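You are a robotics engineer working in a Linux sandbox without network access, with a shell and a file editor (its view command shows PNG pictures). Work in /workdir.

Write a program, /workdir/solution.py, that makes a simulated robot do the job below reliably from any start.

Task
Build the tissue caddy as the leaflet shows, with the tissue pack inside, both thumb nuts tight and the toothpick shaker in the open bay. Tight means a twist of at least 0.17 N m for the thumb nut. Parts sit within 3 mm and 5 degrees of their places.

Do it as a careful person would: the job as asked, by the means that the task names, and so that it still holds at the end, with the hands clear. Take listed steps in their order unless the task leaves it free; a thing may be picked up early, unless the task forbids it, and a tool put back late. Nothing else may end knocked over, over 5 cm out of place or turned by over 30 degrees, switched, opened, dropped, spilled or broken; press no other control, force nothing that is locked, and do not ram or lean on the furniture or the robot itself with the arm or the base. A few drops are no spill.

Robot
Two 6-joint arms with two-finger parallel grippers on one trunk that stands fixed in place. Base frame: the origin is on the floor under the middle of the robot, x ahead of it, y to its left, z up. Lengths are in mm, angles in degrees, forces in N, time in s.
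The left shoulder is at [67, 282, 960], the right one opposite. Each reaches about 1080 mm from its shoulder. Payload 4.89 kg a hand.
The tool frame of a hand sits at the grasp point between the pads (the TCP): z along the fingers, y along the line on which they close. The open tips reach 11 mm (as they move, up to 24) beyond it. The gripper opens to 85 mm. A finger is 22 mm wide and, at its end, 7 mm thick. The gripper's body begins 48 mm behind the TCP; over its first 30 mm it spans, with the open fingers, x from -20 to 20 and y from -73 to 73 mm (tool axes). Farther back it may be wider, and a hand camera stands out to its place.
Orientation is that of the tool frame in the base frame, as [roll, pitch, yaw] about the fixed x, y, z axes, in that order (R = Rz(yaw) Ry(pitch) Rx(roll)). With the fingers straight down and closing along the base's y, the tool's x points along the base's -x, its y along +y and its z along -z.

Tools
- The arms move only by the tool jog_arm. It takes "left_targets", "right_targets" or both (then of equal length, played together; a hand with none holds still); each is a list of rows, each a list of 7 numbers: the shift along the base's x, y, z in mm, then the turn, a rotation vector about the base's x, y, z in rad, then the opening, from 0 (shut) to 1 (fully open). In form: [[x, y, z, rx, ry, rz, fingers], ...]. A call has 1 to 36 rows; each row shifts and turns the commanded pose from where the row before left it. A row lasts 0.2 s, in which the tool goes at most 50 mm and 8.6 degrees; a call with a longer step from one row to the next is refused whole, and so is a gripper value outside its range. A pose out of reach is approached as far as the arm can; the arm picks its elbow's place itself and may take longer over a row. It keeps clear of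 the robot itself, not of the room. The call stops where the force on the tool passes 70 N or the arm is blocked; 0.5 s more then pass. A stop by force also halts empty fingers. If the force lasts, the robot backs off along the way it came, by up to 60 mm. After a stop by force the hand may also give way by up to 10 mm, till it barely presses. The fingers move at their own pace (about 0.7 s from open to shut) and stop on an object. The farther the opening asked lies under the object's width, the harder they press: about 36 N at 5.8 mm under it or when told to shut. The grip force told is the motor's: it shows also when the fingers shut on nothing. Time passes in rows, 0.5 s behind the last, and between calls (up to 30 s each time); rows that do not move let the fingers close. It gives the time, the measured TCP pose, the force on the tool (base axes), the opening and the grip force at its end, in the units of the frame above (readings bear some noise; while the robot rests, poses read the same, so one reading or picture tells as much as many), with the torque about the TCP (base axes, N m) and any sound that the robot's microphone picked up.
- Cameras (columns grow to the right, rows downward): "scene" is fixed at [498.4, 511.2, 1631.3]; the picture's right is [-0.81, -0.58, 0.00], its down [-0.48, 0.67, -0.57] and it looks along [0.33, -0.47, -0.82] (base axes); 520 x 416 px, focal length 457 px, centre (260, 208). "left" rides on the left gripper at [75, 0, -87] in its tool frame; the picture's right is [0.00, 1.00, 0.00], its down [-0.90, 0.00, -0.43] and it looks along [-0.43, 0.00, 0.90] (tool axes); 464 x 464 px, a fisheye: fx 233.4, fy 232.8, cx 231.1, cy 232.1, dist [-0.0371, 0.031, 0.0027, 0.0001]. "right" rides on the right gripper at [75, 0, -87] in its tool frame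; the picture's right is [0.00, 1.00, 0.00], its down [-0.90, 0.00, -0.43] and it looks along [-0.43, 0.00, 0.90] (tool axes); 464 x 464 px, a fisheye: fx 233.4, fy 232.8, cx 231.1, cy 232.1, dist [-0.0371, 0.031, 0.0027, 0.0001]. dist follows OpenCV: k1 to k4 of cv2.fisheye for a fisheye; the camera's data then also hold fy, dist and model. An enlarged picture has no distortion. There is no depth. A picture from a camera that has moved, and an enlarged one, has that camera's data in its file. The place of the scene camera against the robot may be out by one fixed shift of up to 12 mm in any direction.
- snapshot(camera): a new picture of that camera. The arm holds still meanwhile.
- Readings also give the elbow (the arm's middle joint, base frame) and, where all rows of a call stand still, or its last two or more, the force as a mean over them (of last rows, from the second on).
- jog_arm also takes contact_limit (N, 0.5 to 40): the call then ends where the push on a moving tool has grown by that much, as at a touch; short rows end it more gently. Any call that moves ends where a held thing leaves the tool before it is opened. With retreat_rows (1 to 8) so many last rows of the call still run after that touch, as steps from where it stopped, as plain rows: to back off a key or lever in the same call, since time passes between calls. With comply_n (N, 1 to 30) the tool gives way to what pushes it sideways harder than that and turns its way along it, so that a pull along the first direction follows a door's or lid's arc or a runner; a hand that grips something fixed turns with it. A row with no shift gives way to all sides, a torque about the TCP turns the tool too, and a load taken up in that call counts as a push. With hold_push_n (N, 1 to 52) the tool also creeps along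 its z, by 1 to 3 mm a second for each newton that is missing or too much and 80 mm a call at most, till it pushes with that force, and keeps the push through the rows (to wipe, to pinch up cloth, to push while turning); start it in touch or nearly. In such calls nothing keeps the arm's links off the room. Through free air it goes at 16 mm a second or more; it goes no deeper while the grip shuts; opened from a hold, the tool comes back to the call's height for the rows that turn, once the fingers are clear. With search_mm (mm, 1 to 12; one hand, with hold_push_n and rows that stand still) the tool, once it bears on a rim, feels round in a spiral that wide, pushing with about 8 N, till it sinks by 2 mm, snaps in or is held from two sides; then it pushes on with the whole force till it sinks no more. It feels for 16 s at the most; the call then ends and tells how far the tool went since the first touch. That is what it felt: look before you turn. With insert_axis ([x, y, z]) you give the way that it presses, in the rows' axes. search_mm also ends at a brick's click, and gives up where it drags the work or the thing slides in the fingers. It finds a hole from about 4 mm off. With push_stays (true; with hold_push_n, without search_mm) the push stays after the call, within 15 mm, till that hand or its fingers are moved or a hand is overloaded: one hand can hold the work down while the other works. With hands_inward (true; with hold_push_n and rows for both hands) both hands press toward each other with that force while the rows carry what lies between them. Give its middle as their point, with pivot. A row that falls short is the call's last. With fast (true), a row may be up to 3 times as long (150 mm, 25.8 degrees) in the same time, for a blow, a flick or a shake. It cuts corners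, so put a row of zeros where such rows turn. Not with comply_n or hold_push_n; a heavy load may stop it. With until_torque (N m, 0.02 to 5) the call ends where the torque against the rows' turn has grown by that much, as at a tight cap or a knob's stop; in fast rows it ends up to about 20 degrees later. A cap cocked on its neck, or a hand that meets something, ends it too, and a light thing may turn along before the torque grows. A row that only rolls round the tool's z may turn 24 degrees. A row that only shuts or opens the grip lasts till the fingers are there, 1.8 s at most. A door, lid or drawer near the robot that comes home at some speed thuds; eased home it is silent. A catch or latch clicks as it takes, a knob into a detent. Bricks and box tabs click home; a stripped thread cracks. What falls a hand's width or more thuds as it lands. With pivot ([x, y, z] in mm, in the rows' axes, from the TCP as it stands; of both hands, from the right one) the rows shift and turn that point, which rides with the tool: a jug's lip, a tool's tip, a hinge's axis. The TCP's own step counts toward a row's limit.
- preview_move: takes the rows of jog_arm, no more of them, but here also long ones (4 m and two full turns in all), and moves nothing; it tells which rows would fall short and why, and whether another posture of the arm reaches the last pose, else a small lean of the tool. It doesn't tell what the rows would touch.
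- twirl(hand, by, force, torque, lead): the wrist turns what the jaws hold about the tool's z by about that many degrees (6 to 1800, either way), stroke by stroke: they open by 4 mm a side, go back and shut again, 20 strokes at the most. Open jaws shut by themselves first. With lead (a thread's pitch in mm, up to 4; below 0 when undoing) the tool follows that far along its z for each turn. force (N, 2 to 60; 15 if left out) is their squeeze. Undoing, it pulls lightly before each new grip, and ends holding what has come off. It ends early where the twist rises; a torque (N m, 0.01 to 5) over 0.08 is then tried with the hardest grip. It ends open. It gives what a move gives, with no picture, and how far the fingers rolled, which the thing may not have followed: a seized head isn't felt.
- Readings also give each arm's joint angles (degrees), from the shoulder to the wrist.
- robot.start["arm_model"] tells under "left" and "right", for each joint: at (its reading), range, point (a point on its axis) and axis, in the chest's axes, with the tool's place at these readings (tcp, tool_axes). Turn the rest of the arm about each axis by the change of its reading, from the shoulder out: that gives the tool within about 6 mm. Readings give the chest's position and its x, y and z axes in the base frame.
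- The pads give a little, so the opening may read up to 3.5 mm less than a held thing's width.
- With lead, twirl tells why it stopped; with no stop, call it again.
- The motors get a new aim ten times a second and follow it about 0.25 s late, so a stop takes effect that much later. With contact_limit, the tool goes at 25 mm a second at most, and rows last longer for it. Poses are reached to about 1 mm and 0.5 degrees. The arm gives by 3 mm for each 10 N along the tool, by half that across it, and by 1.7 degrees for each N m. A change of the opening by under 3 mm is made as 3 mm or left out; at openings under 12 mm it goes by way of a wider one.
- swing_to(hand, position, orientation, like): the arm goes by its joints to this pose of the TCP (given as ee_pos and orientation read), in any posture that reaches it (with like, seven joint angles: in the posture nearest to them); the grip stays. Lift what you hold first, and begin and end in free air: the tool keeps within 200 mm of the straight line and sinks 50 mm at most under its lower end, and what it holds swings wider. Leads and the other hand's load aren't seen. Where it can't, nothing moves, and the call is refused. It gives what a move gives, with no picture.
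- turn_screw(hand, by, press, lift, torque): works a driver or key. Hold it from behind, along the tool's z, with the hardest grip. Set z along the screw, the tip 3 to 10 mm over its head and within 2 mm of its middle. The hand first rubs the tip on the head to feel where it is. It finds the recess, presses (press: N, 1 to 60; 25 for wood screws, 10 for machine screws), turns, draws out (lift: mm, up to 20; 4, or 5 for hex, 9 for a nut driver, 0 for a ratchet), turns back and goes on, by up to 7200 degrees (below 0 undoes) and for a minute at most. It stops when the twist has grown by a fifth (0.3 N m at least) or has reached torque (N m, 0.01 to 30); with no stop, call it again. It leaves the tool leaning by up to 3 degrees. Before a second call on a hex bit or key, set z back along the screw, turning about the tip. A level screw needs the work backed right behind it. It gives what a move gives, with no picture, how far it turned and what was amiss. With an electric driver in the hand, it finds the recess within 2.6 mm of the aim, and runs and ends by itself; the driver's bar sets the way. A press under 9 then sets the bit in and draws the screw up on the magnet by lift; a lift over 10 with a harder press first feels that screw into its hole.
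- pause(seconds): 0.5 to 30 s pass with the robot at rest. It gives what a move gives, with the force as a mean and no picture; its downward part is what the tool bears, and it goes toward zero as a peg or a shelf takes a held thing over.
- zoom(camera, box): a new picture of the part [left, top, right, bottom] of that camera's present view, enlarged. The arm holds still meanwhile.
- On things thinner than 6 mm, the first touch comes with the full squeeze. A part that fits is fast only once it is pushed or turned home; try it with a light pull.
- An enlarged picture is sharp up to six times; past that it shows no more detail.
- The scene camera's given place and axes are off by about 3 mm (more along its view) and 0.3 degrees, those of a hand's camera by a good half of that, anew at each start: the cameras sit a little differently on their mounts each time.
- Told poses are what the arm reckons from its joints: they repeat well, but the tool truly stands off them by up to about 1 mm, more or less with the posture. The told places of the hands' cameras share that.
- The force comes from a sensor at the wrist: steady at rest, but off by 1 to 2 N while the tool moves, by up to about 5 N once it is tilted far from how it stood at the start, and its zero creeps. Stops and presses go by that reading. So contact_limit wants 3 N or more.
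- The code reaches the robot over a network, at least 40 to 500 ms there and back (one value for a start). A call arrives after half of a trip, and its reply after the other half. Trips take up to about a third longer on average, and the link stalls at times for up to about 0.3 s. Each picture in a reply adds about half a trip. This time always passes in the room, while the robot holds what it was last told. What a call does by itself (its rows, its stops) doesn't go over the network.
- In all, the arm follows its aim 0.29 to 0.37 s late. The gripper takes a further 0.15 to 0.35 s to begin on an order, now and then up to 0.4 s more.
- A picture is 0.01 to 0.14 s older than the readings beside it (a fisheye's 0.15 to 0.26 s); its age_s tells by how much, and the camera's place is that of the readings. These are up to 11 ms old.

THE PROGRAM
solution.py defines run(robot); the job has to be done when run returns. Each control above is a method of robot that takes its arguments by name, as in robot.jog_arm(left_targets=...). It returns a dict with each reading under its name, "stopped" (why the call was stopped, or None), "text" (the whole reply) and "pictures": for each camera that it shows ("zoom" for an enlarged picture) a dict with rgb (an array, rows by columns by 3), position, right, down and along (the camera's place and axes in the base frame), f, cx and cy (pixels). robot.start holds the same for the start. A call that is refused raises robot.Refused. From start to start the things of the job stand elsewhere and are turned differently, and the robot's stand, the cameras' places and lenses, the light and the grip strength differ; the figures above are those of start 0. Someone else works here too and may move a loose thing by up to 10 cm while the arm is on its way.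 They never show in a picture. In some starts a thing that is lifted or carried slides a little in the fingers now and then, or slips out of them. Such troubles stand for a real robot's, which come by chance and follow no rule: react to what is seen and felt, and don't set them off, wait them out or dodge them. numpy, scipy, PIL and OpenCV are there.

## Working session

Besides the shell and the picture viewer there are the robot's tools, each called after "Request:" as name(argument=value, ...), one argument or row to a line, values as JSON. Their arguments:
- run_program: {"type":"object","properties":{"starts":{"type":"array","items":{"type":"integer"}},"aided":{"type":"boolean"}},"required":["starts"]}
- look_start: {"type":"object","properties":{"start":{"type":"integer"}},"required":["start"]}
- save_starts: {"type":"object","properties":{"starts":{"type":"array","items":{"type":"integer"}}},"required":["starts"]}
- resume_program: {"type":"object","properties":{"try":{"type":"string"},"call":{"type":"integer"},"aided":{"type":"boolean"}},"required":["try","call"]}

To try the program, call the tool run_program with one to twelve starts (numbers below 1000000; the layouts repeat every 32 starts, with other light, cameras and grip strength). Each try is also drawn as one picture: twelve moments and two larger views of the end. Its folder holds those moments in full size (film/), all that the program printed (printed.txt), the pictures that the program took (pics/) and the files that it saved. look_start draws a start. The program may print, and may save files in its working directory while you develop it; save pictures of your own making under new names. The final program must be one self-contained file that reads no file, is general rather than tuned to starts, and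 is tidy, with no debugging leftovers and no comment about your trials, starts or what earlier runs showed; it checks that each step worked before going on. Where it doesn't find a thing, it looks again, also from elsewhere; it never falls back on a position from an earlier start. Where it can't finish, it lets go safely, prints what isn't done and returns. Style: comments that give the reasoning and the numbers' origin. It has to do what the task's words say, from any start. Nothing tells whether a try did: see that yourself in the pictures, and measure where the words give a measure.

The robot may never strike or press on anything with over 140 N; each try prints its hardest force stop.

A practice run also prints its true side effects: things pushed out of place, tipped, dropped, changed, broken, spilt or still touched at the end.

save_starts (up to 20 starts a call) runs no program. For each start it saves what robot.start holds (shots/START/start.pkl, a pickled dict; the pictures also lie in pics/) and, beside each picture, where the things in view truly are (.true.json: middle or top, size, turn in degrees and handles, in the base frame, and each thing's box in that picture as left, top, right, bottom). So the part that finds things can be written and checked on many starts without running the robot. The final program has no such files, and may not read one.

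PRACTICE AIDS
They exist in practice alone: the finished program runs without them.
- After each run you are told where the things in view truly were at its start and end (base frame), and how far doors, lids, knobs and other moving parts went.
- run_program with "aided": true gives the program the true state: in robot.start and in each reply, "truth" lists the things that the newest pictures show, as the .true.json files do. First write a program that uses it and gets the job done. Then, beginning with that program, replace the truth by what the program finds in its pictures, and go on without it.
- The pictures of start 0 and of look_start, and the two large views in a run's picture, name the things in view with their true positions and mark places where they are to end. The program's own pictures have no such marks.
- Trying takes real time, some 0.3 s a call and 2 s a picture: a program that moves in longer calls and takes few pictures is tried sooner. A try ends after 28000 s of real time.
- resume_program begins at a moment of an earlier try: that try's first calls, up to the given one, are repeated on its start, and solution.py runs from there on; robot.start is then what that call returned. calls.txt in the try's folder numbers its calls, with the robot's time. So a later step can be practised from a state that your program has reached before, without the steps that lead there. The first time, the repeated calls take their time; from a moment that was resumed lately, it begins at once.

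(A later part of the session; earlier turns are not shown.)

```bash
cd /workdir && cat src/a_geometry.py src/b_parts.py
```

```text
"""Builds the tissue caddy that the leaflet shows."""
import dataclasses
import functools
import math
import re

import cv2
import numpy as np
from scipy.ndimage import gaussian_filter, gaussian_filter1d, map_coordinates
from scipy.optimize import least_squares
from scipy.sparse import csr_matrix
from scipy.sparse.csgraph import dijkstra
from scipy.spatial import ConvexHull
from scipy.spatial.transform import Rotation

# --------------------------------------------------------------------------------------------
# Poses are 4 x 4 matrices; lengths are in mm and angles in degrees.
# --------------------------------------------------------------------------------------------

X, Y, Z = np.eye(3)
inv = np.linalg.inv


class Trouble(Exception):
    """A step didn't work; the text says which."""


def unit(v):
    return v / np.maximum(np.linalg.norm(v, axis=-1, keepdims=True), 1e-12)


def dots(a, b):
    return (a * b).sum(-1)


def wrap(angle):
    return (angle + 180) % 360 - 180


def shift(x=0.0, y=0.0, z=0.0):
    pose = np.eye(4)
    pose[:3, 3] = x, y, z
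    return pose


def turn(vector):
    """The turn about a vector, by its length."""
    pose = np.eye(4)
    pose[:3, :3] = cv2.Rodrigues(np.radians(np.asarray(vector, float)))[0]
    return pose


def place(x, y, z, yaw=0.0):
    return shift(x, y, z) @ turn(Z * yaw)


def nudge(step):
    """The pose of six numbers: a shift and a turn vector."""
    return shift(*step[:3]) @ turn(step[3:])


def steps_of(pose):
    """The six numbers of a pose, as nudge takes them."""
    return np.r_[pose[:3, 3], Rotation.from_matrix(pose[:3, :3]).as_rotvec(degrees=True)]


def carry(pose, points):
    return np.asarray(points, float) @ pose[:3, :3].T + pose[:3, 3]


def yaw_of(pose):
    return math.degrees(math.atan2(pose[1, 0], pose[0, 0]))


def heading(yaw):
    return turn(Z * yaw)[:3, 0]


def angle_between(a, b):
    return math.degrees(math.acos(np.clip(unit(a) @ unit(b), -1, 1)))


def tilt_of(pose):
    return angle_between(pose[:3, 2], Z)


def distance(a, b):
    return float(np.linalg.norm(a[:3, 3] - b[:3, 3]))


DOWN = turn(Y * 180)  # fingers straight down, closing along y, the camera on the -x side


def hand_pose(position, yaw=0.0, lean=(0.0, 0.0, 0.0)):
    """Fingers down, turned by yaw and then leaned by a level turn vector."""
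    return shift(*position) @ turn(lean) @ turn(Z * yaw) @ DOWN


def yaw_and_lean(pose):
    """Undoes hand_pose."""
    axis = np.cross(-Z, pose[:3, 2])
    lean = unit(axis) * angle_between(-Z, pose[:3, 2])
    return yaw_of(turn(-lean) @ pose @ DOWN), lean


class Piece:
    """A convex solid: the hull of some corners, swollen by a rounding radius."""

    def __init__(self, corners, colour=None, radius=0.0):
        self.corners, self.colour, self.radius = np.asarray(corners, float), colour, radius
        self.hull = ConvexHull(self.corners)
        self.planes = np.unique(self.hull.equations.round(5), axis=0) - [0, 0, 0, radius]

    def edge_samples(self, pitch):
        """Points on the edges, each with the edge's direction and its two faces' normals."""
        normals, samples = self.hull.equations[:, :3], []
        for face, others in enumerate(self.hull.neighbors):
            for k, other in enumerate(others):
                if other > face and normals[face] @ normals[other] < 0.9999:
                    a, b = self.corners[np.delete(self.hull.simplices[face], k)]
                    count = max(1, round(np.linalg.norm(b - a) / pitch))
                    samples += [(a + (b - a) * (i + 0.5) / count, unit(b - a),
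                                 normals[face], normals[other]) for i in range(count)]
        return np.array(samples)

    def entry(self, origin, rays):
        """At which multiple of each ray the solid begins; inf for rays that miss it."""
        slope = rays @ self.planes[:, :3].T
        slope[np.abs(slope) < 1e-9] = 1e-9
        at = -(self.planes[:, :3] @ origin + self.planes[:, 3]) / slope
        first = np.where(slope < 0, at, -np.inf).max(-1)
        last = np.where(slope > 0, at, np.inf).min(-1)
        return np.where((first < last) & (last > 0), first, np.inf)

    def gap(self, points):
        """A lower bound on the points' distances from the solid; below 0 inside it."""
        return (points @ self.planes[:, :3].T + self.planes[:, 3]).max(-1)


def block(xs, ys, zs, colour=None, radius=0.0):
    spans = [(min(span) + radius, max(span) - radius) for span in (xs, ys, zs)]
    return Piece([(x, y, z) for x in spans[0] for y in spans[1] for z in spans[2]], colour, radius)


def lathe(profile, colour=None, at=(0.0, 0.0), sides=24):
    """A round solid about an upright axis, from (radius, height) pairs."""
    angles = np.arange(sides) * 2 * np.pi / sides
    return Piece([(at[0] + r * math.cos(a), at[1] + r * math.sin(a), z)
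                  for r, z in profile for a in angles], colour)


class Shape:
    """A thing made of convex pieces, with samples on the edges of those that have a colour."""

    def __init__(self, pieces, pitch=4.0):
        self.pieces = pieces
        self.corners = np.concatenate([piece.corners for piece in pieces])
        self.skin = np.concatenate([self.corners] + [piece.edge_samples(9)[:, 0] for piece in pieces])
        self.middle = (self.corners.min(0) + self.corners.max(0)) / 2
        self.size = np.linalg.norm(np.ptp(self.corners, axis=0))
        sampled = {k: piece.edge_samples(pitch) for k, piece in enumerate(pieces) if piece.colour}
        if sampled:
            self.colour = pieces[min(sampled)].colour
            self.edges = np.concatenate(list(sampled.values()))
            self.owners = np.concatenate([[k] * len(edges) for k, edges in sampled.items()])
            self.radii = np.array([pieces[k].radius for k in self.owners])

    def entries(self, pose, origin, rays):
        origin, rays = carry(inv(pose), origin), rays @ pose[:3, :3]
        return np.array([piece.entry(origin, rays) for piece in self.pieces])

    def gap(self, pose, points):
        points = carry(inv(pose), points)
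        return np.min([piece.gap(points) for piece in self.pieces], axis=0)


def clearance(shape, pose, others, enough=30.0):
    """The least gap between a shape and the others, given as (shape, pose); enough at the most."""
    points, least = carry(pose, shape.skin), enough
    low, high = points.min(0) - enough, points.max(0) + enough
    for other, at in others:
        theirs = carry(at, other.skin)
        if (theirs.max(0) > low).all() and (theirs.min(0) < high).all():
            least = min(least, other.gap(at, points).min(), shape.gap(pose, theirs).min())
    return least


# --------------------------------------------------------------------------------------------
# The kit and the gripper, as measured in close pictures and by touch. Each shape has its origin
# in the middle of its underside and x along its length.
# --------------------------------------------------------------------------------------------

TABLE = 740.0
FLOOR, RIM, STUD_TIP = 16.0, 78.0, 95.0  # the frame's base, posts and studs end at these heights
POST_XS, POST_Y = (-105.0, 45.0, 105.0), 40.0
STUDS = ((-105.0, -40.0), (45.0, 40.0))
PANEL_HEIGHT, PANEL_LENGTHS = 61.5, {"cross": 71.0, "long": 141.0, "short": 51.0}
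PANEL_SEATS = {"cross": [place(x, 0, FLOOR, 90) for x in POST_XS],
               "long": [place(-30, y, FLOOR) for y in (-POST_Y, POST_Y)],
               "short": [place(75, y, FLOOR) for y in (-POST_Y, POST_Y)]}
PACK_SEAT, LID_SEAT, SHAKER_SEAT = shift(-30, 0, FLOOR), shift(-30, 0, RIM), shift(75, 0, FLOOR)
RACK_FLOOR, RACK_PITCH = 8.0, 32.0
LID_THICKNESS, LID_REST = 8.0, 12.0
PACK_HEIGHT, NUT_HEIGHT, SHAKER_HEIGHT = 50.0, 15.0, 86.0

FRAME = Shape(
    [block((-119, 119), (-54, 54), (2, FLOOR), "walnut", 1.5)]  # it stands on low feet
    + [block((x - 8, x + 8), (y - 8, y + 8), (FLOOR - 1, RIM), "walnut", 0.6)
       for x in POST_XS for y in (-POST_Y, POST_Y)]
    + [lathe([(3, RIM), (3, STUD_TIP - 2), (2.2, STUD_TIP)], None, at, 8) for at in STUDS])
PANELS = {kind: Shape([block((-length / 2, length / 2), (-2.5, 2.5), (0, PANEL_HEIGHT), "pine", 0.6)], 2.5)
          for kind, length in PANEL_LENGTHS.items()}
RACK_SLOTS = [shift(0, RACK_PITCH * k, RACK_FLOOR) for k in range(-3, 4)]
RACK = Shape([block((-45, 45), (-112, 112), (0, RACK_FLOOR), "black"),
              block((-20, 20), (-112, 112), (0, 26), "black")])
# Whichever panel stands in a slot, it hides at least as much of the rack as a short one does.
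FULL_RACK = Shape(RACK.pieces + [Piece(carry(slot, PANELS["short"].corners)) for slot in RACK_SLOTS])
LID = Shape([block((-83, 83), (14, 50), (0, LID_THICKNESS), "walnut"),
             block((-83, 83), (-50, -14), (0, LID_THICKNESS), "walnut"),
             block((-83, -46), (-50, 50), (0, LID_THICKNESS), "walnut"),
             block((46, 83), (-50, 50), (0, LID_THICKNESS), "walnut")])
CLOSED_FRAME = Shape(FRAME.pieces + [Piece(carry(LID_SEAT, piece.corners), "walnut") for piece in LID.pieces])
PACK = Shape([block((-61, 61), (-28, 28), (0, PACK_HEIGHT), "blue", 4.0)])
# A nut is a disc on a boss. Its side mirrors its surroundings; only the top is sure to be plain brass.
DISC_PROFILE, BOSS_PROFILE = [(10.4, 3.9), (11.3, 4.8), (11.3, 13)], [(5.8, 0), (6.5, 0.7), (6.5, 4.5)]
TOP_PROFILE = [(11.5, 13), (11.5, 14), (10.3, NUT_HEIGHT)]
NUT = Shape([lathe(TOP_PROFILE, "brass", sides=40), lathe(DISC_PROFILE, sides=16), lathe(BOSS_PROFILE, sides=12)])
NUT_BODY = Shape([lathe(DISC_PROFILE[:2] + TOP_PROFILE[1:], "dull brass"), lathe(BOSS_PROFILE, "dull brass", sides=16)])
# Between the pads the top's chamfer mirrors them, and the flat face is all that shows.
NUT_FACE = Shape([lathe([(10.3, 14.5), (10.3, NUT_HEIGHT)], "brass", sides=40), lathe([(9, 5), (9, 14)], sides=12)])
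CAP_PROFILE = [(20, 68), (20, 83), (17, SHAKER_HEIGHT)]
SHAKER = Shape([lathe([(16, 0), (19, 3), (19, 68)], "green"), lathe(CAP_PROFILE)], 3.0)
SHAKER_CAP = Shape([lathe(CAP_PROFILE, "white")], 3.0)  # all that shows of it in the dark bay
LID_STAND = Shape([block((side * 42, side * 65), (-29, 29), (0, LID_REST)) for side in (-1, 1)])
STUD = Shape([lathe([(3, 0), (3, 7), (2.2, 9)], "brass", sides=16)], 1.5)  # the part above the lid
# An A3 sheet that leans back by 26 degrees, from the middle of its foot, with the room behind it.
LEAFLET = Shape([Piece([(x, y, z) for y in (-215, 215) for x, z in ((-8, 0), (122, 270), (200, 0))])])

CAMERA_ON_HAND = shift(75, 0, -87) @ turn(Y * -25.5) @ turn(Z * 90)  # right, down, along


def tip_reach(width):
    """How far the fingertips lie beyond the TCP: 11 mm open and 24 mm shut, on an arc between."""
    return 24.2 - 13.2 * (max(width - 8, 0) / 77) ** 2


def gripper(width, camera=True):
    """The hand in its tool frame, a little oversize."""
    return gripper_shape(round(width), camera)


@functools.cache
def gripper_shape(width, camera):
    tip, half = tip_reach(width), width / 2
    pieces = [block((-51, 51), (-51, 51), (-300, -75)), block((-22, 22), (-40, 40), (-75, -48))]
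    for side in (-1, 1):  # a pad, and the links behind it
        pieces.append(block((-11, 11), (side * half, side * (half + 7.5)), (tip - 38, tip)))
        pieces.append(Piece([(sx * x, side * y, z) for sx in (-1, 1) for x, y, z in (
            (9, half + 7, tip - 16), (9, half + 13, tip - 20), (14, half + 20, tip - 42),
            (20, half + 3, tip - 44), (14, half + 33, tip - 58), (14, 70, -78), (20, 5, -78))]))
    return Shape(pieces + [block((38, 100), (-24, 24), (-135, -78))] * camera)
```

```bash
cd /workdir && cat src/c_vision.py
```

```text
# --------------------------------------------------------------------------------------------
# Seeing: colours, and outlines of known shapes
# --------------------------------------------------------------------------------------------

# Each colour's first and last hue (the angle of log red/green against log green/blue, with the
# table as white) and its least strength. The limits lie midway between the measured colours.
HUES = {"walnut": (15, 53, 0.10), "pine": (53, 70, 0.17), "brass": (68, 105, 0.45),
        "dull brass": (62, 110, 0.2), "green": (112, 168, 0.12), "blue": (195, 250, 0.06)}


def ramp(value, start, end):
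    return np.clip((value - start) / (end - start), 0, 1)


def log_colour(rgb):
    return np.log(rgb.astype(np.float32) + 4)


class Picture:
    """An undistorted picture with its camera's pose and the solids that may hide things in it."""

    def __init__(self, data, white, mount=np.eye(4), blockers=()):
        self.rgb, self.f = data["rgb"], data["f"]
        self.centre = np.array([data["cx"], data["cy"]]) - 0.5  # told from the pixels' corner
        self.size = np.array(self.rgb.shape[1::-1])
        self.told = shift(*data["position"])
        axes = np.column_stack([data["right"], data["down"], data["along"]])
        self.told[:3, :3] = Rotation.from_matrix(axes).as_matrix()
        self.pose = self.told @ mount
        self.blockers = list(blockers)
        # Dividing by the table's colour takes out the camera's cast and the light's strength.
        self.logs = log_colour(cv2.GaussianBlur(self.rgb.astype(np.float32), (0, 0), 0.7)) - white
        self.masks = {}

    @property
    def eye(self):
        return self.pose[:3, 3]

    def pixels(self, points):
        local = (points - self.eye) @ self.pose[:3, :3]
        return self.centre + self.f * local[..., :2] / np.maximum(local[..., 2:], 1.0)

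    def rays(self, pixels):
        flat = (np.asarray(pixels, float) - self.centre) / self.f
        return np.concatenate([flat, np.ones_like(flat[..., :1])], -1) @ self.pose[:3, :3].T

    def on_level(self, pixels, height):
        rays = self.rays(pixels)
        return self.eye + rays * (height - self.eye[2]) / rays[..., 2:]

    def holds(self, pixels, margin=1):
        return ((pixels >= margin) & (pixels <= self.size - 1 - margin)).all(-1)

    def mask(self, colour):
        """How well each pixel fits a part's colour, from 0 to 1."""
        if colour not in self.masks:
            red, green, blue = np.moveaxis(self.logs, -1, 0)
            strength = np.hypot(red - green, green - blue)
            if colour == "black":
                fit = ramp(green, -0.8, -1.2) * ramp(strength, 0.36, 0.24)
            elif colour == "white":
                fit = ramp(green, -1.0, -0.7) * ramp(strength, 0.16, 0.10)
            else:
                first, last, weakest = HUES[colour]
                hue = np.degrees(np.arctan2(green - blue, red - green)) % 360
                if colour == "blue":  # shadows are faintly blue too, but they aren't bright
                    weakest = weakest + 0.12 * ramp(green, -0.05, -0.3)
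                fit = ramp(hue, first - 3, first + 3) * ramp(hue, last + 3, last - 3)
                fit *= ramp(strength, 0.7 * weakest, 1.3 * weakest) * ramp(green, -2.6, -2.2)
            self.masks[colour] = fit.astype(np.float32)
        return self.masks[colour]

    def read(self, image, pixels):
        return map_coordinates(image, [pixels[..., 1], pixels[..., 0]], order=1, mode="nearest")

    def hidden(self, points, others=()):
        """Which points lie behind a hand or one of the other things, given as (shape, pose)."""
        rays, hit = points - self.eye, np.zeros(points.shape[:-1], bool)
        for shape, pose in self.blockers + list(others):
            hit |= shape.entries(pose, self.eye, rays).min(0) < 1
        return hit

    def outline(self, shape, pose, others, width):
        """The shape's outline where it is in clear view for width pixels on both sides.

        Gives the points (in the shape's frame), their pixels and their outward normals."""
        eye = carry(inv(pose), self.eye)
        points, along, face_a, face_b = np.moveaxis(shape.edges, 1, 0)
        rays = points - eye
        keep = (dots(rays, face_a) < 0) != (dots(rays, face_b) < 0)
        out = unit(np.cross(rays[keep], along[keep]))
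        out *= np.sign(dots(out, (face_a + face_b)[keep]))[:, None]
        points = points[keep] + out * shape.radii[keep, None]
        pixel = np.linalg.norm(points - eye, axis=1, keepdims=True) / self.f
        world, world_out = carry(pose, points), out @ pose[:3, :3].T * pixel
        pixels = self.pixels(world)
        tangent = unit(self.pixels(carry(pose, points + along[keep] * 0.1)) - pixels)
        normals = tangent[:, ::-1] * [1, -1]
        normals *= np.sign(dots(normals, self.pixels(world + world_out) - pixels))[:, None]
        good = self.holds(pixels, width + 2) & ((world - self.eye) @ self.pose[:3, 2] > 20)
        for step in (-width, 1, width):
            beside = world + world_out * step
            good &= ~self.hidden(beside, others)
            if step > 0:
                entries = shape.entries(pose, self.eye, beside - self.eye)
                entries[shape.owners[keep], np.arange(len(beside))] = np.inf  # no piece hides itself
                good &= np.isinf(entries).all(0)
        return points[good], pixels[good], normals[good]

    def match_edges(self, shape, pose, others, width):
        """Finds the true edge within width pixels of each outline point.

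        Gives the points that have one, the edge's pixels and normals, and the number tried."""
        points, pixels, normals = self.outline(shape, pose, others, min(width, 5))
        if not len(points):
            return points, pixels, normals, 0
        offsets = np.arange(-width - 3, width + 3.1, 0.5)
        lines = pixels[:, None] + offsets[:, None] * normals[:, None]
        sideways = normals[:, None, ::-1] * [1, -1]
        # The colour mask tells which edge is the part's own: its colour inside, none outside.
        fit = sum(self.read(self.mask(shape.colour), lines + k * sideways) for k in (-1, 0, 1)) / 3
        drop = np.zeros_like(fit)
        drop[:, 6:-6] = (fit[:, :-12] + fit[:, 2:-10] - fit[:, 10:-2] - fit[:, 12:]) / 2
        # The plain picture's steepest step there tells where it is to a fraction of a pixel.
        slope = np.linalg.norm([
            gaussian_filter1d(sum(self.read(plane, lines + k * sideways) for k in (-1, 0, 1)), 1.6, order=1)
            for plane in np.moveaxis(self.rgb.astype(np.float32), -1, 0)], axis=0)
        peaks = (slope >= np.roll(slope, 1, 1)) & (slope >= np.roll(slope, -1, 1)) & (drop > 0.45)
        merit = peaks * drop * np.sqrt(slope) * (1 - 0.5 * np.abs(offsets) / width)
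        rows, best = np.arange(len(points)), merit.argmax(1).clip(1, len(offsets) - 2)
        before, top, after = (slope[rows, best + k] for k in (-1, 0, 1))
        found = offsets[best] + 0.25 * (before - after) / np.minimum(before - 2 * top + after, -1e-6)
        good = merit[rows, best] > 0
        return points[good], (pixels + found[:, None] * normals)[good], normals[good], len(points)


# How loose each of a pose's six numbers is: at rest on the table, on a known level, and fallen.
ON_TABLE, ON_LEVEL, ANY_WAY = (30, 30, 0.7, 0.1, 0.1, 30), (10, 10, 0.05, 0.02, 0.02, 5), (30, 30, 10, 15, 15, 30)


class Fit:
    """A shape to be fitted: a guess of its pose and how loose that is, along and about some axes.

    Once fitted it has a pose, and the count and share of its outline points on true edges."""

    def __init__(self, shape, guess, loose=ON_TABLE, axes=None):
        self.shape, self.pose, self.loose = shape, guess, np.asarray(loose, float)
        self.axes = shift(*guess[:3, 3]) if axes is None else axes
        self.local = inv(self.axes) @ guess
        self.count, self.share = 0, 0.0

    def posed(self, step):
        return self.axes @ nudge(step) @ self.local


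def fit_outlines(fits, pictures, others=(), widths=(14, 7, 3, 2), shaky=(), shake=(1,) * 6):
    """Moves shapes till their outlines lie on the pictures' edges, searching ever more narrowly.

    The pictures in shaky share an error in their camera's pose, as loose as shake. It is fitted
    along with the shapes and returned."""
    loose = np.concatenate([fit.loose for fit in fits] + [shake])
    steps, cameras = np.zeros(len(loose)), {picture: picture.pose for picture in shaky}
    for width in widths:
        matches = [[picture.match_edges(fit.shape, fit.pose, list(others) + [
            (other.shape, other.pose) for other in fits if other is not fit], width)
            for picture in pictures] for fit in fits]

        def misses(steps):
            correction, found = nudge(steps[-6:]), []
            for picture in shaky:
                picture.pose = cameras[picture] @ correction
            for fit, step, matched in zip(fits, steps.reshape(-1, 6), matches):
                fit.pose = fit.posed(step)
                found.append(np.concatenate([dots(picture.pixels(carry(fit.pose, points)) - pixels, normals)
                                             for picture, (points, pixels, normals, _) in zip(pictures, matched)]))
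            return found

        def weighed(steps):
            # Far misses are other things' edges and count little. Neighbouring points share
            # their errors, so the guess is weighed as if a point were good to one pixel only.
            scale, miss = 0.2 + width / 6, np.concatenate(misses(steps))
            return np.r_[np.sign(miss) * scale * np.sqrt(np.log1p((miss / scale) ** 2)), steps / loose]

        steps = least_squares(weighed, steps, x_scale=np.minimum(loose, 1), max_nfev=20).x
        for fit, miss, matched in zip(fits, misses(steps), matches):
            fit.count = int((np.abs(miss) < 1.3).sum())
            fit.share = fit.count / max(sum(match[3] for match in matched), 1)
    return nudge(steps[-6:])


def best_fit(shape, guesses, loose, pictures, others, widths, axes=None):
    """Fits a shape from each of several guesses, and gives the fit that explains the most edges."""
    fits = [Fit(shape, guess, loose, axes) for guess in guesses]
    for fit in fits:
        fit_outlines([fit], pictures, others, widths)
    return max(fits, key=lambda fit: fit.count * fit.share)


def table_grid(xs, ys, level, cell):
    return np.stack(np.meshgrid(np.arange(*xs, cell), np.arange(*ys, cell), [level], indexing="ij"), -1)[:, :, 0]


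def candidates(shape, rest, yaws, picture, others, area):
    """Where a picture shows something of a shape's colour and silhouette: (score, pose) pairs.

    rest is the shape's pose when it rests at x = y = 0; area gives the spans of x and y to search."""
    corners = carry(rest, np.concatenate([piece.corners for piece in shape.pieces if piece.colour]))
    size, level = np.linalg.norm(np.ptp(corners, axis=0)), corners[:, 2].min() + 0.3 * np.ptp(corners[:, 2])
    cell = max(2.0, size / 55)
    grid = table_grid(*area, level, cell)
    pixels = picture.pixels(grid)
    flat = (picture.read(picture.mask(shape.colour), pixels) * picture.holds(pixels)).astype(np.float32)
    spots = flat > 0.1
    flat[spots] *= ~picture.hidden(grid[spots], others)
    _, _, boxes, middles = cv2.connectedComponentsWithStats((flat > 0.5).astype(np.uint8))
    half, found = int(size / cell), []
    padded = cv2.copyMakeBorder(flat, *[half] * 4, cv2.BORDER_CONSTANT)
    for (left, top, width, height, cells), middle in zip(boxes[1:], middles[1:]):
        if cells * cell ** 2 < 0.015 * size ** 2:
            continue
        # Perspective leans a silhouette, so it is drawn for the place of this very patch.
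        here = grid[round(middle[1]), round(middle[0]), :2]
        window = padded[top:top + height + 2 * half, left:left + width + 2 * half]
        scored = []
        for yaw in yaws:
            kernel = np.zeros((2 * half + 1,) * 2, np.uint8)
            for piece in sorted(shape.pieces, key=lambda piece: not piece.colour):
                seen = picture.on_level(picture.pixels(carry(place(*here, 0, yaw) @ rest, piece.corners)), level)
                polygon = cv2.convexHull(np.int32(((seen[:, :2] - here)[:, ::-1] / cell + half) * 8))
                cv2.fillConvexPoly(kernel, polygon, 1 if piece.colour else 2, shift=3)
            inside, around = kernel == 1, (cv2.dilate(kernel, np.ones((7, 7))) > 0) & (kernel == 0)
            weights = (inside / max(inside.sum(), 1) - around / around.sum()).astype(np.float32)
            _, score, _, (column, row) = cv2.minMaxLoc(cv2.matchTemplate(window, weights, cv2.TM_CCORR))
            scored.append((score, place(*grid[top + row, left + column, :2], 0, yaw) @ rest))
        # The best of each half turn goes on: a frame looks much the same from either end.
        for part in (scored[:30], scored[30:]):
            found += sorted(part, key=lambda pair: -pair[0])[:1]
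    return found


def locate(shape, rests, pictures, others, area):
    """Every place where the pictures show the shape, as Fits, the most convincing first."""
    fits = []
    for rest, yaws in rests:
        guesses = [guess for picture in pictures for guess in candidates(shape, rest, yaws, picture, others, area)]
        for score, guess in sorted(guesses, key=lambda pair: -pair[0])[:6]:
            if score > 0.25:
                fit = Fit(shape, guess)
                fit_outlines([fit], pictures, others, (8, 4, 2))
                fit.score = score
                if fit.share > 0.4 and fit.count >= 10:
                    fits.append(fit)
    return sorted(fits, key=lambda fit: -fit.share - fit.score)


def right_way_round(shape, pose, pictures):
    """Checks what an outline leaves open: a nut's top is plain, and the shaker's cap is bright."""
    def brightness(points):
        return np.array([picture.read(picture.logs[..., 1], picture.pixels(points)) for picture in pictures])

    if shape is NUT_BODY and abs(pose[2, 2]) > 0.9:
        face = carry(pose, shape.middle) + table_grid((-6, 7), (-6, 7), NUT_HEIGHT / 2, 1).reshape(-1, 3)
        # The top's brightness varies by 0.1 at the most, that of the boss with its hole by 0.22 or more.
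        return (brightness(face).std(axis=1).mean() < 0.16) == (pose[2, 2] > 0)
    if shape is SHAKER and abs(pose[2, 2]) < 0.5:
        at_cap, past_foot = brightness(carry(pose, [Z * 77, Z * -9]) + Z * 17).mean(axis=0)
        return at_cap > past_foot
    return True


def table_white(data):
    """The table's colour in a picture from above: most of the work area is bare."""
    picture = Picture(data, 0.0)
    pixels = picture.pixels(table_grid((680, 960), (-450, 450), TABLE, 8))
    pixels = pixels[picture.holds(pixels)].astype(int)
    return np.median(picture.logs[pixels[:, 1], pixels[:, 0]], axis=0)


def table_edge(pictures):
    """The x at which the dark floor gives way to the bright table."""
    grid = table_grid((520, 720), (-400, 400), TABLE, 2)
    rises = []
    for picture in pictures:
        pixels = picture.pixels(grid)
        rise = gaussian_filter1d(picture.read(picture.logs[..., 1], pixels), 1.5, axis=0, order=1)
        rises.append(np.clip(rise, 0, 0.05) * picture.holds(pixels))
    return float(grid[sum(rises).sum(1).argmax(), 0, 0])


def find_leaflet(pictures, others):
    """The leaflet's pose, or None: it shows as a wide patch that is warmer than the table."""
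    cell, half = 4.0, 62
    grid = table_grid((920, 1240), (-640, 640), TABLE, cell)
    votes = np.zeros(grid.shape[:2], np.float32)
    for picture in pictures:
        pixels = picture.pixels(grid)
        warmth = picture.read(gaussian_filter(picture.logs[..., 0] - picture.logs[..., 2], 1), pixels)
        # The paper is 0.11 warmer; in shadow the table is colder and in full light a little warmer.
        votes += (2 * ramp(warmth, 0.04, 0.09) - 1) * (picture.holds(pixels) & ~picture.hidden(grid, others))
    votes = cv2.copyMakeBorder(votes.clip(-1, 1), half, half, 0, 0, cv2.BORDER_CONSTANT)
    around = table_grid((-half, half + 1), (-half, half + 1), 0, 1) * cell
    best, pose = 0.9, None
    for yaw in np.arange(-24, 24.1, 1.5):
        back, along, _ = np.moveaxis(carry(place(0, 0, 0, -yaw), around), -1, 0)
        sheet = (back > 0) & (back < 50) & (np.abs(along) < 210)
        bare = (back > -24) & (back < 50) & (np.abs(along) < 235) & ~sheet
        scores = cv2.matchTemplate(votes, np.float32(sheet / sheet.sum() - bare / bare.sum()), cv2.TM_CCORR)
        _, score, _, (column, row) = cv2.minMaxLoc(scores)
        if score > best:
            best, pose = score, place(*grid[row, column + half], yaw)
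    return pose
```

```bash
cd /workdir && cat src/d_arm.py
```

```text
# --------------------------------------------------------------------------------------------
# An arm with its gripper and camera
# --------------------------------------------------------------------------------------------

class Arm:
    ROW_SHIFT, ROW_TURN, ROWS = 48.0, 8.4, 36  # just inside what jog_arm takes
    WRIST_RANGE = 168.0  # the last joint ends at 175 degrees

    def __init__(self, link, name):
        self.link, self.name = link, name
        self.side = 1 if name == "left" else -1
        self.opening, self.grasp = self.width, None
        self.mount, self.white = np.eye(4), None
        # The arm's lengths, from its model: the shoulder, elbow and first wrist axes are parallel.
        model = link.state["arm_model"][name]
        points, across = np.array(model["point"]), np.array(model["axis"][1])
        flat = points - np.outer(points @ across, across)
        self.base = points[0] + link.state["chest position"]
        self.offset = (points[6] - points[0]) @ across
        self.span = np.linalg.norm(flat[3] - flat[1]) + np.linalg.norm(flat[4] - flat[3])
        self.wrist = np.linalg.norm(np.cross(flat[6] - flat[4], model["axis"][6]))
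        self.hand = (np.array(model["tcp"]) - points[5]) @ np.array(model["tool_axes"])[:, 2]

    @property
    def pose(self):
        pose = shift(*self.link.state[self.name + "_ee_pos"])
        angles = self.link.state[self.name + "_orientation"]
        pose[:3, :3] = Rotation.from_euler("xyz", angles, degrees=True).as_matrix()
        return pose

    @property
    def width(self):
        return self.link.state[self.name + "_gripper_width"]

    @property
    def force(self):
        return np.array(self.link.state[self.name + "_contact_force"])

    @property
    def torque(self):
        return np.array(self.link.state[self.name + "_torque"])

    def wrist_place(self, pose):
        """For a tool pose: the first wrist joint from the base, the wrist's link and the arm's bearing."""
        centre = pose[:3, 3] - self.hand * pose[:3, 2] - self.base
        radius = max(math.hypot(*centre[:2]), abs(self.offset) + 1)
        bearing = math.degrees(math.atan2(centre[1], centre[0]) - math.asin(self.offset / radius))
        across = heading(bearing + 90)
        link = unit(np.cross(pose[:3, 2], across))
        return centre - self.wrist * link - self.offset * across, link, bearing

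    def posture(self, pose):
        """For a tool pose: the reach to spare, the last joint's angle and the arm's bearing."""
        joint, link, bearing = self.wrist_place(pose)
        roll = math.degrees(math.atan2(link @ pose[:3, 1], -link @ pose[:3, 0]))
        return self.span - np.linalg.norm(joint), roll, bearing

    def reaches(self, pose, spare=8.0):
        reach, roll, _ = self.posture(pose)
        # The wrist's housing is 55 mm in radius, and has to pass over things 95 mm high.
        clear = self.base[2] + self.wrist_place(pose)[0][2] > TABLE + 150
        return reach >= spare and abs(roll) <= self.WRIST_RANGE and clear

    def upright_reach(self, height):
        """How far from its base's axis the hand gets with the fingers straight down."""
        return 900 + self.posture(hand_pose((self.base[0] + 900, self.base[1], height)))[0]

    def outward(self, point):
        return unit((np.asarray(point) - self.base) * [1, 1, 0])

    def drawn_in(self, pose, spare=8.0):
        """The pose, drawn toward the shoulder as far as it takes to be in reach."""
        for _ in range(8):
            lack = spare - self.posture(pose)[0]
            if lack < 0.2:
                break
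            pose = shift(*(-lack * self.outward(pose[:3, 3]))) @ pose
        return pose

    def between(self, start, end, speed, turn_speed, eased=True):
        """Poses for the rows of a straight move that turns the way the wrist allows."""
        ends = []
        for pose in (start, end):
            yaw, lean = yaw_and_lean(pose)
            _, roll, bearing = self.posture(pose)
            ends.append(np.r_[pose[:3, 3], bearing - roll + wrap(yaw - bearing + roll), lean])
        change = ends[1] - ends[0]
        count = max(1, math.ceil(np.linalg.norm(change[:3]) / speed),
                    math.ceil((abs(change[3]) + np.linalg.norm(change[4:])) / turn_speed))
        shares = np.arange(1, count + 1) / count
        if eased and count > 2:  # half-length first and last rows keep a held thing from being jerked
            shares = np.r_[(np.arange(count) + 0.5) / count, 1]
        rows = [ends[0] + change * share for share in shares]
        return [self.drawn_in(hand_pose(row[:3], row[3], row[4:]), 2.0) for row in rows]

    def move(self, *goals, speed=42.0, rest=0, **options):
        """Goes through the goals in straight lines, at speed mm a row; gives why it stopped."""
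        poses = [self.pose]
        for k, goal in enumerate(goals):
            poses += poses[-1:] * (k > 0)  # the arm lags, and would cut the corner without a halt
            poses += self.between(poses[-1], goal, speed, self.ROW_TURN * 0.95)
        return self.follow(poses, rest, **options)

    def glide(self, goals, speed=10.0):
        """Goes slowly through goals that lie along one smooth way."""
        poses = [self.pose]
        for goal in goals:
            poses += self.between(poses[-1], goal, speed, speed / 3, eased=False)
        return self.follow(poses, 1)

    def follow(self, poses, rest, **options):
        rows = []
        for before, after in zip(poses, poses[1:]):
            step = np.r_[after[:3, 3] - before[:3, 3], steps_of(after @ inv(before))[3:]]
            parts = math.ceil(max(np.linalg.norm(step[:3]) / self.ROW_SHIFT,
                                  np.linalg.norm(step[3:]) / self.ROW_TURN, 1))
            rows += [np.r_[step[:3], np.radians(step[3:])] / parts] * parts
        return self.jog(rows + [np.zeros(6)] * rest, **options)

    def jog(self, rows, **options):
        rows = [[*map(float, row), min(1.0, max(0.0, self.opening / 85))] for row in rows]
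        for first in range(0, len(rows), self.ROWS):
            reply = self.link.call("jog_arm", **{self.name + "_targets": rows[first:first + self.ROWS]}, **options)
            if reply["stopped"]:
                return reply["stopped"]
        return None

    def settle(self, goal, limits, tip):
        """Brings a point of the tool to where the goal has it, closer than a plain move does.

        The arm takes no step under 1 mm or 0.5 degrees along any of the tool's axes, so a small
        error can't be corrected directly. A short trip out and back leaves a new small error on
        that axis alone, and such trips are made till all six are within their limits."""
        trips = np.zeros(6)
        for _ in range(16):
            error = steps_of(shift(*-tip) @ inv(goal) @ self.pose @ shift(*tip))
            wrong = np.abs(error) > limits
            if not wrong.any():
                return
            trips += wrong
            out = wrong * np.array([4.0, 4.0, -4.0, 2.5, 2.5, 2.5])
            back = -out - wrong * error / np.maximum(trips, 1) ** 0.7  # averages the scatter out
            axes = self.pose[:3, :3]
            rows = [np.r_[axes @ step[:3], axes @ np.radians(step[3:])] for step in (out, 0 * out, back)]
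            self.expect(self.jog(rows + [np.zeros(6)]))

    def expect(self, stopped):
        if stopped:
            raise Trouble(f"the {self.name} arm was stopped: {stopped}")

    def holds(self):
        # The pads give, so the opening may read up to 3.5 mm under the thing's width.
        return max(self.grasp.width - 4.5, 1.5) < self.width < self.grasp.width + 2.5

    def solid(self):
        return gripper(self.width), self.pose

    def set_opening(self, opening):
        self.opening = opening
        self.jog([np.zeros(6)] * 2)
        return self.width

    def photograph(self, points, others=(), margin=8):
        """An enlarged picture from the hand's camera that takes in the points."""
        local = carry(inv(self.pose @ CAMERA_ON_HAND), points)
        lens = self.link.state["lenses"][self.name]
        angles = np.arctan2(np.linalg.norm(local[:, :2], axis=1), local[:, 2])
        pixels = unit(local[:, :2]) * angles[:, None] * lens["f"] + [lens["cx"], lens["cy"]]
        # Beyond 0.8 rad from the axis an undistorted picture is stretched too much to be of use.
        low, high = (np.clip(edge, 45, 419) for edge in (pixels.min(0) - margin, pixels.max(0) + margin))
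        half = max(55.0, *(high - low) / 2)  # finer pixels would only show the shapes' own errors
        middle = np.clip((low + high) / 2, 45 + half, 419 - half)
        box = [int(round(value)) for value in (*(middle - half), *(middle + half))]
        data = self.link.call("zoom", camera=self.name, box=box)["pictures"]["zoom"]
        hand = (gripper(self.width, camera=False), self.pose)
        if self.white is None:
            self.white = table_white(data)
        return Picture(data, self.white, self.mount, [hand, *others])


def view_pose(target, azimuth, elevation, span):
    """The tool pose that puts the camera span mm from a target, on the given side and steepness.

    The target lies 15 degrees off the tool's z, where the fingers don't hide it."""
    eye = target + span * (math.cos(math.radians(elevation)) * heading(azimuth)
                           + math.sin(math.radians(elevation)) * Z)
    pose = hand_pose((0, 0, 0), azimuth + 180, heading(azimuth + 90) * (75 - elevation))
    return shift(*(eye - carry(pose, CAMERA_ON_HAND[:3, 3]))) @ pose


class Link:
    """The robot, with its latest readings."""

    def __init__(self, robot):
        self.robot, self.state = robot, dict(robot.start)
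        self.state["lenses"] = robot.start["pictures"]

    def call(self, name, **arguments):
        try:
            reply = getattr(self.robot, name)(**arguments)
        except self.robot.Refused as refusal:
            raise Trouble(f"{name} was refused: {refusal}") from refusal
        self.state.update(reply)
        return reply
```

```bash
cd /workdir && cat src/e_bench.py
```

```text
# --------------------------------------------------------------------------------------------
# The things on the table, and keeping track of them
# --------------------------------------------------------------------------------------------

ONE_WAY, HALF_TURN, FULL_TURN = range(1), range(0, 180, 6), range(0, 360, 6)


def over_table(shape, pose):
    return carry(pose, shape.corners)[:, 2].min() - TABLE


def laid(shape, pose, up, spot):
    """The pose, turned till the shape's direction up is upright and moved to a spot on the table."""
    up = pose[:3, :3] @ up
    pose = turn(unit(np.cross(up, Z)) * angle_between(up, Z)) @ pose
    return shift(*(spot[:2] - carry(pose, shape.middle)[:2]), -over_table(shape, pose)) @ pose


@dataclasses.dataclass(eq=False)
class Thing:
    """A thing, how it is handled, and where it is: free, or on a carrier (a hand or a thing)."""

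    name: str
    shape: Shape
    yaws: range = ONE_WAY  # the turns that a search tries; just one for a round thing
    levels: tuple = (0,)  # how high over the table its underside may rest
    falls: tuple = ()  # the turn vectors that lay it down, in the ways that it can lie
    grips: list = ()  # where the fingertips may end, each with the hand's yaw
    width: float = 0.0  # between the pads
    opening: float = 0.0  # of the jaws that come for it
    release: float = 0.0  # the opening that lets it go in the caddy, where room is short
    play: tuple = (10, 0.1, 10, 0.02, 10, 0.02)  # in the pads it can slide and swing, but only in their plane
    limits: tuple = (1, 1, 2, 1, 1, 1)  # how exactly it is lined up: a third of its clearance or so
    short_of: float = 0.0  # how far above its seat it is let go
    slack: float = 3.0  # how far from its seat it may seem to be: more if its outline is vague
    top: Shape = None  # what shows of it in its seat, where that isn't its shape
    body: Shape = None  # what shows of it when it may have fallen, likewise
    carrier: object = None
    local: np.ndarray = None  # its pose on the carrier; None till it is found
    origin: np.ndarray = None  # where it was last picked up
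    seat: np.ndarray = None  # where on the frame it is bound for

    @property
    def pose(self):
        return self.local if self.carrier is None else self.carrier.pose @ self.local

    @property
    def middle(self):
        return carry(self.pose, self.shape.middle)

    @property
    def round(self):
        return self.yaws == ONE_WAY

    @property
    def up(self):
        """Which of its own directions points up, in the rest that is nearest to its pose."""
        up = self.pose[2, :3]
        if self.round and abs(up[2]) < 0.9:
            return up
        axis = np.abs(up).argmax()
        return np.eye(3)[axis] * np.sign(up[axis])

    @property
    def fallen(self):
        return self.up[2] < 1

    def points(self):
        return carry(self.pose, self.shape.corners)

    def rests(self, level, fallen=True):
        """Its poses at rest over x = y = 0, each with the turns about the vertical to try."""
        ways = [(np.zeros(3), self.yaws)]
        ways += [(fall, ONE_WAY if self.round and 180 in fall else FULL_TURN) for fall in self.falls if fallen]
        return [(shift(z=level) @ laid(self.shape, turn(fall), turn(fall)[2, :3], np.zeros(2)), yaws)
                for fall, yaws in ways]

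    def put_at(self, pose, carrier=None):
        self.carrier, self.local = carrier, pose if carrier is None else inv(carrier.pose) @ pose

    def seen_at(self, pose):
        """Takes over a fitted pose, less the small errors in height and tilt of a thing at rest."""
        self.put_at(pose, self.carrier)
        if self.carrier is None and angle_between(pose[2, :3], self.up) < 2:
            for level in self.levels:
                if abs(over_table(self.shape, pose) - level) < 3:
                    self.local = shift(z=level) @ laid(self.shape, pose, self.up, self.middle)


def both_ways(point):
    """A grip with the camera on either side."""
    return [(point, 0), (point, 180)]


def all_ways(height):
    return [((0, 0, height), yaw) for yaw in range(0, 360, 15)]


def new_panel(kind):
    # Neighbours in the rack stand 27 mm apart, which leaves room for jaws opened to 19 mm. Beside
    # the pack there is no room for a finger, so a long panel slides the last 10 mm alone. The
    # grooves leave 0.7 mm across and 1.3 mm along.
    depth, short_of = (20, 10) if kind == "long" else (25, 0)
    yaw_limit = min(0.28, math.degrees(0.36 / PANEL_LENGTHS[kind]))
    return Thing(f"{kind} panel", PANELS[kind], HALF_TURN, falls=(X * 90,),
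                 grips=both_ways((0, 0, PANEL_HEIGHT - depth)), width=5, opening=19, release=14,
                 play=(10, 0.3, 10, 0.02, 10, 0.1), limits=(0.45, 0.18, 1, 0.22, 0.3, yaw_limit), short_of=short_of)


class Bench:
    """The two arms and what they know of the table."""

    def __init__(self, robot):
        self.link = Link(robot)
        self.arms = [Arm(self.link, "left"), Arm(self.link, "right")]
        posts = [((x, y, RIM - 26), yaw) for x in POST_XS for y in (-POST_Y, POST_Y) for yaw in range(0, 360, 90)]
        self.frame = Thing("frame", FRAME, FULL_TURN, (2,), grips=posts, width=16, opening=36)
        self.rack = Thing("rack", FULL_RACK, range(-90, 90, 6))
        # The lid is wider than the jaws open: one finger goes into its slot. Only on its stand is
        # there room for the fingertips to reach past it.
        strips = [grip for y in (32, -32) for z in (-8, 1.6) for grip in both_ways((0, y, z))]
        self.lid = Thing("lid", LID, HALF_TURN, (LID_REST, 0), grips=strips, width=36, opening=52, release=46,
                         play=(10, 1, 4, 1, 6, 0.3), limits=(0.4, 0.4, 1, 0.4, 0.4, 0.25), slack=5)
        self.pack = Thing("tissue pack", PACK, HALF_TURN, falls=(X * 90, Y * 90), grips=both_ways((0, 0, 22)),
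                          width=56, opening=74, release=66, limits=(0.6, 0.6, 1, 0.6, 0.6, 1), slack=6)
        self.shaker = Thing("shaker", SHAKER, falls=(Y * 89,), grips=all_ways(56) + all_ways(70), width=40,
                            opening=56, release=47, limits=(0.5, 0.5, 1, 0.4, 0.4, 5), slack=6, top=SHAKER_CAP)
        # A nut may land on the table, the frame's base, the pack or the lid.
        self.nuts = [Thing("thumb nut", NUT, levels=(0, FLOOR, FLOOR + PACK_HEIGHT, RIM + LID_THICKNESS),
                           falls=(Y * 44, Y * 84, Y * 180), grips=all_ways(2), width=23, opening=38, release=33,
                           limits=(0.3, 0.3, 1, 0.4, 0.4, 5), body=NUT_BODY) for _ in STUDS]
        self.leaflet, self.stand = Thing("leaflet", LEAFLET), Thing("lid's stand", LID_STAND)
        self.panels, self.edge = [], None
        self.doubted = set()  # the things to look for after a mishap

    def things(self):
        return [self.frame, self.rack, self.lid, self.pack, self.shaker, *self.nuts,
                *self.panels, self.leaflet, self.stand]

    def solids(self, *skipped):
        return [(thing.shape, thing.pose) for thing in self.things()
                if thing.local is not None and thing not in skipped]

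    def carried(self, carrier):
        return [thing for thing in self.things() if thing.carrier is carrier]

    def other(self, arm):
        return self.arms[arm is self.arms[0]]

    def nearer_arm(self, point):
        return max(self.arms, key=lambda arm: arm.side * point[1])

    def viewer(self, point):
        """The empty hand that is best placed to look at a point, with the other out of its way."""
        arm = self.nearer_arm(point)
        arm = self.other(arm) if self.carried(arm) else arm
        self.park(self.other(arm))
        return arm

    def photograph(self, arm, points, margin=8):
        return arm.photograph(points, [self.other(arm).solid()], margin)

    def travel(self, arm, goal, rest=1):
        """Goes to a pose by way of a height at which hand and load clear every thing."""
        start, loads = arm.pose, self.carried(arm)
        below = np.concatenate([gripper(arm.width).corners] + [
            carry(shift(z=15) @ load.local, load.shape.corners) for load in loads])  # it may slide that far
        hang = max(-(below @ pose[2, :3]).min() for pose in (start, goal))
        tops = [carry(pose, shape.corners)[:, 2].max() for shape, pose in self.solids(self.leaflet, *loads)
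                if over_table(shape, pose) < 60]
        height = max([TABLE + FLOOR + SHAKER_HEIGHT] + tops) + 12 + hang
        vias = [shift(z=height - pose[2, 3]) @ pose for pose in (start, goal) if pose[2, 3] < height - 1]
        arm.expect(arm.move(*vias, goal, rest=rest))

    def park(self, arm):
        """Out of the other arm's way: short of the table, unless there is a load that could drop."""
        goal = hand_pose((self.edge + 110, arm.side * 420, 980) if self.carried(arm) else (520, arm.side * 400, 1000))
        if distance(arm.pose, goal) > 5:
            self.travel(arm, goal, rest=0)

    def view(self, arm, pose, points):
        """A picture of some points from an empty hand, taken as near to a pose as it gets."""
        if arm.pose[2, 3] > TABLE + 170:  # lower down, opening fingers could touch something
            arm.opening = 85
        self.travel(arm, arm.drawn_in(pose), rest=2)
        return self.photograph(arm, points)

    def overview(self, round):
        """A picture of each half of the table; later rounds look from other places."""
        x, y, lean = ((755, 210, 7), (690, 110, 18), (800, 330, 5), (800, 110, 0))[round % 4]
        return [self.view(self.viewer((x, side * y)), hand_pose((x, side * y, 1110), 0, -Y * lean),
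                          [(i, side * j, TABLE) for i in (570, 1060) for j in (-90, 510)]) for side in (1, -1)]

    def look_around(self, point, reach):
        """Pictures from two sides of all that lies within some reach of a point on the table."""
        arm, point = self.viewer(point), np.r_[point[:2], TABLE + 30]
        corners = [point + (i, j, 0) for i in (-reach, reach) for j in (-reach, reach)]
        bearing = arm.posture(hand_pose(point))[2]
        return [self.view(arm, view_pose(point, bearing + 180 + side, 62, 200 + reach / 2), corners)
                for side in (-55, 55)]

    def search(self, thing, pictures, fallen=True):
        """Looks for a thing at rest, away from where the others are known to be."""
        contents, shape = self.carried(thing), fallen and thing.body or thing.shape
        others = self.solids(thing, self.stand, *contents)
        if contents:
            shape = Shape(shape.pieces + [Piece(carry(part.local, piece.corners)) for part in contents
                                          for piece in part.shape.pieces])
        rests = [rest for level in thing.levels[:None if fallen else 1] for rest in thing.rests(level, fallen)]
        for fit in locate(shape, rests, pictures, others, ((self.edge + 4, 1120), (-570, 570))):
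            gap = clearance(thing.shape, fit.pose, others)
            if gap > -6 and (gap < 3 or over_table(thing.shape, fit.pose) < thing.levels[0] + 4):  # it can't float
                thing.carrier = None
                thing.seen_at(fit.pose)
                return True
        return False

    def survey(self):
        """Finds the table's edge and every thing on it."""
        for round in range(4):
            pictures = self.overview(round)
            self.edge = self.edge or table_edge(pictures)
            for thing in (self.frame, self.lid, self.rack, self.leaflet, self.pack, self.shaker, *self.nuts):
                if thing is self.leaflet:  # its drawings of the small parts must not be taken for them
                    thing.put_at(find_leaflet(pictures, self.solids(thing)))
                elif thing.local is None:
                    self.search(thing, pictures, fallen=False)
            if self.lid.local is not None:
                self.stand.put_at(self.lid.pose @ shift(z=-LID_REST))
            missing = [thing.name for thing in self.things() if thing.local is None and thing is not self.leaflet]
            if not missing:
                return
        raise Trouble("not found: " + ", ".join(missing))

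    def read_rack(self):
        """Tells the panels in the rack apart by how far their pine reaches from the middle."""
        arm = self.viewer(self.rack.middle)
        azimuth = 180 + (yaw_of(self.rack.pose) + 90) % 180 - 90
        pictures = [self.view(arm, view_pose(carry(self.rack.pose, (0, y, 40)), azimuth, 72, 270),
                              carry(self.rack.pose, FULL_RACK.corners * [1.7, 1, 1])) for y in (-55, 55)]
        fit = best_fit(FULL_RACK, [self.rack.pose], ON_TABLE, pictures, (), (14, 7, 3, 2))
        if fit.share < 0.35:
            raise Trouble("the panels in the rack can't be made out")
        self.rack.seen_at(fit.pose)

        def pine(slot, xs):  # pine in every view of a point means that a panel fills it
            points = carry(fit.pose @ slot, [(s * x, 0, z) for s in (-1, 1) for x in xs for z in (35, 45, 55)])
            return np.mean(np.min([p.read(p.mask("pine"), p.pixels(points)) for p in pictures], axis=0))

        # The kit has two long, three cross and two short panels.
        slots = sorted(RACK_SLOTS, key=lambda slot: pine(slot, (45, 55, 65)))
        slots = sorted(slots[:5], key=lambda slot: pine(slot, (29, 31, 33))) + slots[5:]
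        self.panels = [new_panel(kind) for kind in ["short"] * 2 + ["cross"] * 3 + ["long"] * 2]
        for panel, slot in zip(self.panels, slots):
            panel.put_at(self.rack.pose @ slot, self.rack)
        self.rack.shape = RACK

    def calibrate(self, arm):
        """Finds the camera's true seat on the hand from four views of the frame."""
        self.park(self.other(arm))
        middle = carry(self.frame.pose, (0, 0, 30))
        bearing = arm.posture(hand_pose(middle))[2]
        pictures = [self.view(arm, view_pose(middle, bearing + 180 + side, 70, span), self.frame.points())
                    for side, span in ((-90, 210), (0, 210), (0, 380), (90, 210))]
        fit = Fit(FRAME, self.frame.pose, (30, 30, 0.3, 0.1, 0.1, 30))
        # The told seat is out by about 2 mm and 0.2 degrees.
        mount = fit_outlines([fit], pictures, self.solids(self.frame), shaky=pictures, shake=(2, 2, 3, 0.2, 0.2, 0.2))
        if fit.share < 0.7:
            raise Trouble("the frame can't be measured")
        arm.mount = arm.mount @ mount
        self.frame.seen_at(fit.pose)

    def look_at(self, thing, arm, shape=None, loose=ON_TABLE, widths=(24, 12, 5, 2)):
        """Fits a resting thing to one close picture; gives False if it isn't where it was."""
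        picture = self.photograph(arm, thing.points(), margin=14)
        fit = best_fit(shape or thing.fallen and thing.body or thing.shape, [thing.pose], loose, [picture], self.solids(thing), widths)
        if fit.share < 0.45 or fit.count < 10:
            return False
        if thing.round and abs(thing.up[2]) == 1:  # it has no turn of its own
            fit.pose[:3, :3] = thing.pose[:3, :3]
        thing.seen_at(fit.pose)
        return True

    def recognise(self, thing, pictures):
        """Tries where a thing was last, where it was taken from and where it was bound for."""
        guesses = [(thing.body or thing.shape, pose) for pose in (thing.pose, thing.origin) if pose is not None]
        if thing.seat is not None:
            guesses.append((thing.top or thing.shape, self.frame.pose @ thing.seat))
        fits = []
        # A free pose always fits a little better, so a thing counts as level unless that is plainly wrong.
        for loose, trust in [(ON_TABLE, 1.0)] + [(ANY_WAY, 0.6)] * (thing not in (self.frame, self.rack)):
            for shape, guess in guesses:
                fit = best_fit(shape, [guess], loose, pictures, self.solids(thing), (14, 7, 3, 2))
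                if fit.share > 0.5 and fit.count >= 20:
                    fits.append((fit.count * fit.share * trust, fit.pose))
        if fits:
            pose = max(fits, key=lambda pair: pair[0])[1]
            if distance(pose, thing.pose) > 8:
                thing.carrier = None
            thing.seen_at(pose)
        return bool(fits)

    def hidden_share(self, thing, pose, others):
        """How much of a thing the others hide from the camera of a hand at this pose."""
        eye = carry(pose, CAMERA_ON_HAND[:3, 3])
        rays = carry(thing.pose, thing.shape.skin) - eye
        return np.any([shape.entries(at, eye, rays).min(0) < 1 for shape, at in others], axis=0).mean()

    def close_views(self, thing):
        """Three close pictures of a thing, from sides as far apart as reach and sight allow."""
        arm, options, pictures = self.viewer(thing.middle), [], []
        for azimuth in range(0, 360, 30):
            for elevation in (55, 75):
                pose = arm.drawn_in(view_pose(thing.middle, azimuth, elevation, 290))
                if arm.reaches(pose, 2) and clearance(gripper(85), pose, self.solids()) > 20:
                    cost = 2 * self.hidden_share(thing, pose, self.solids(thing)) + elevation / 100
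                    options.append((cost, unit(carry(pose, CAMERA_ON_HAND[:3, 3]) - thing.middle), pose))
        for _ in range(3 if options else 0):
            _, side, pose = min(options, key=lambda option: option[0])
            options = [(cost + 3 * max(0, side @ other - 0.5), other, at) for cost, other, at in options]
            pictures.append(self.view(arm, pose, thing.points()))
        return pictures

    def examine(self, thing):
        """Tells from close pictures how a round thing has come to rest."""
        shape, pictures, fits = thing.body or thing.shape, self.close_views(thing), []
        level = min(thing.levels, key=lambda level: abs(level - over_table(shape, thing.pose)))
        coloured = (shape.edges[:, 0].min(0) + shape.edges[:, 0].max(0)) / 2  # this much has been found
        for rest, yaws in thing.rests(level):
            for yaw in range(0, 360, 360 if yaws == ONE_WAY else 45):
                guess = turn(Z * (math.degrees(math.atan2(*thing.pose[1::-1, 2])) + yaw)) @ rest
                guess = shift(*(carry(thing.pose, coloured) - carry(guess, coloured))[:2]) @ guess
                fit = best_fit(shape, [guess], ON_TABLE, pictures, self.solids(thing), (20, 10, 5, 3))
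                if fit.share > 0.35 and right_way_round(shape, fit.pose, pictures):
                    fits.append(fit)
        if fits:
            thing.seen_at(max(fits, key=lambda fit: fit.count * fit.share).pose)
        return bool(fits)

    def find_again(self, thing):
        """Looks for a thing that may have been moved or have fallen: nearby, then everywhere."""
        for round in range(5):
            pictures = self.overview(round - 1) if round else self.look_around(thing.middle, 110 + thing.shape.size / 2)
            for find in (self.recognise, self.search)[round > 0:]:
                if find(thing, pictures) and (not thing.round or self.near_seat(thing) or self.examine(thing)):
                    return
        raise Trouble(f"the {thing.name} is lost")

    def near_seat(self, thing):
        """Within 10 mm, a nut is on its stud and the shaker in its bay: there is no room beside them."""
        return thing.seat is not None and distance(thing.pose, self.frame.pose @ thing.seat) < 10
```

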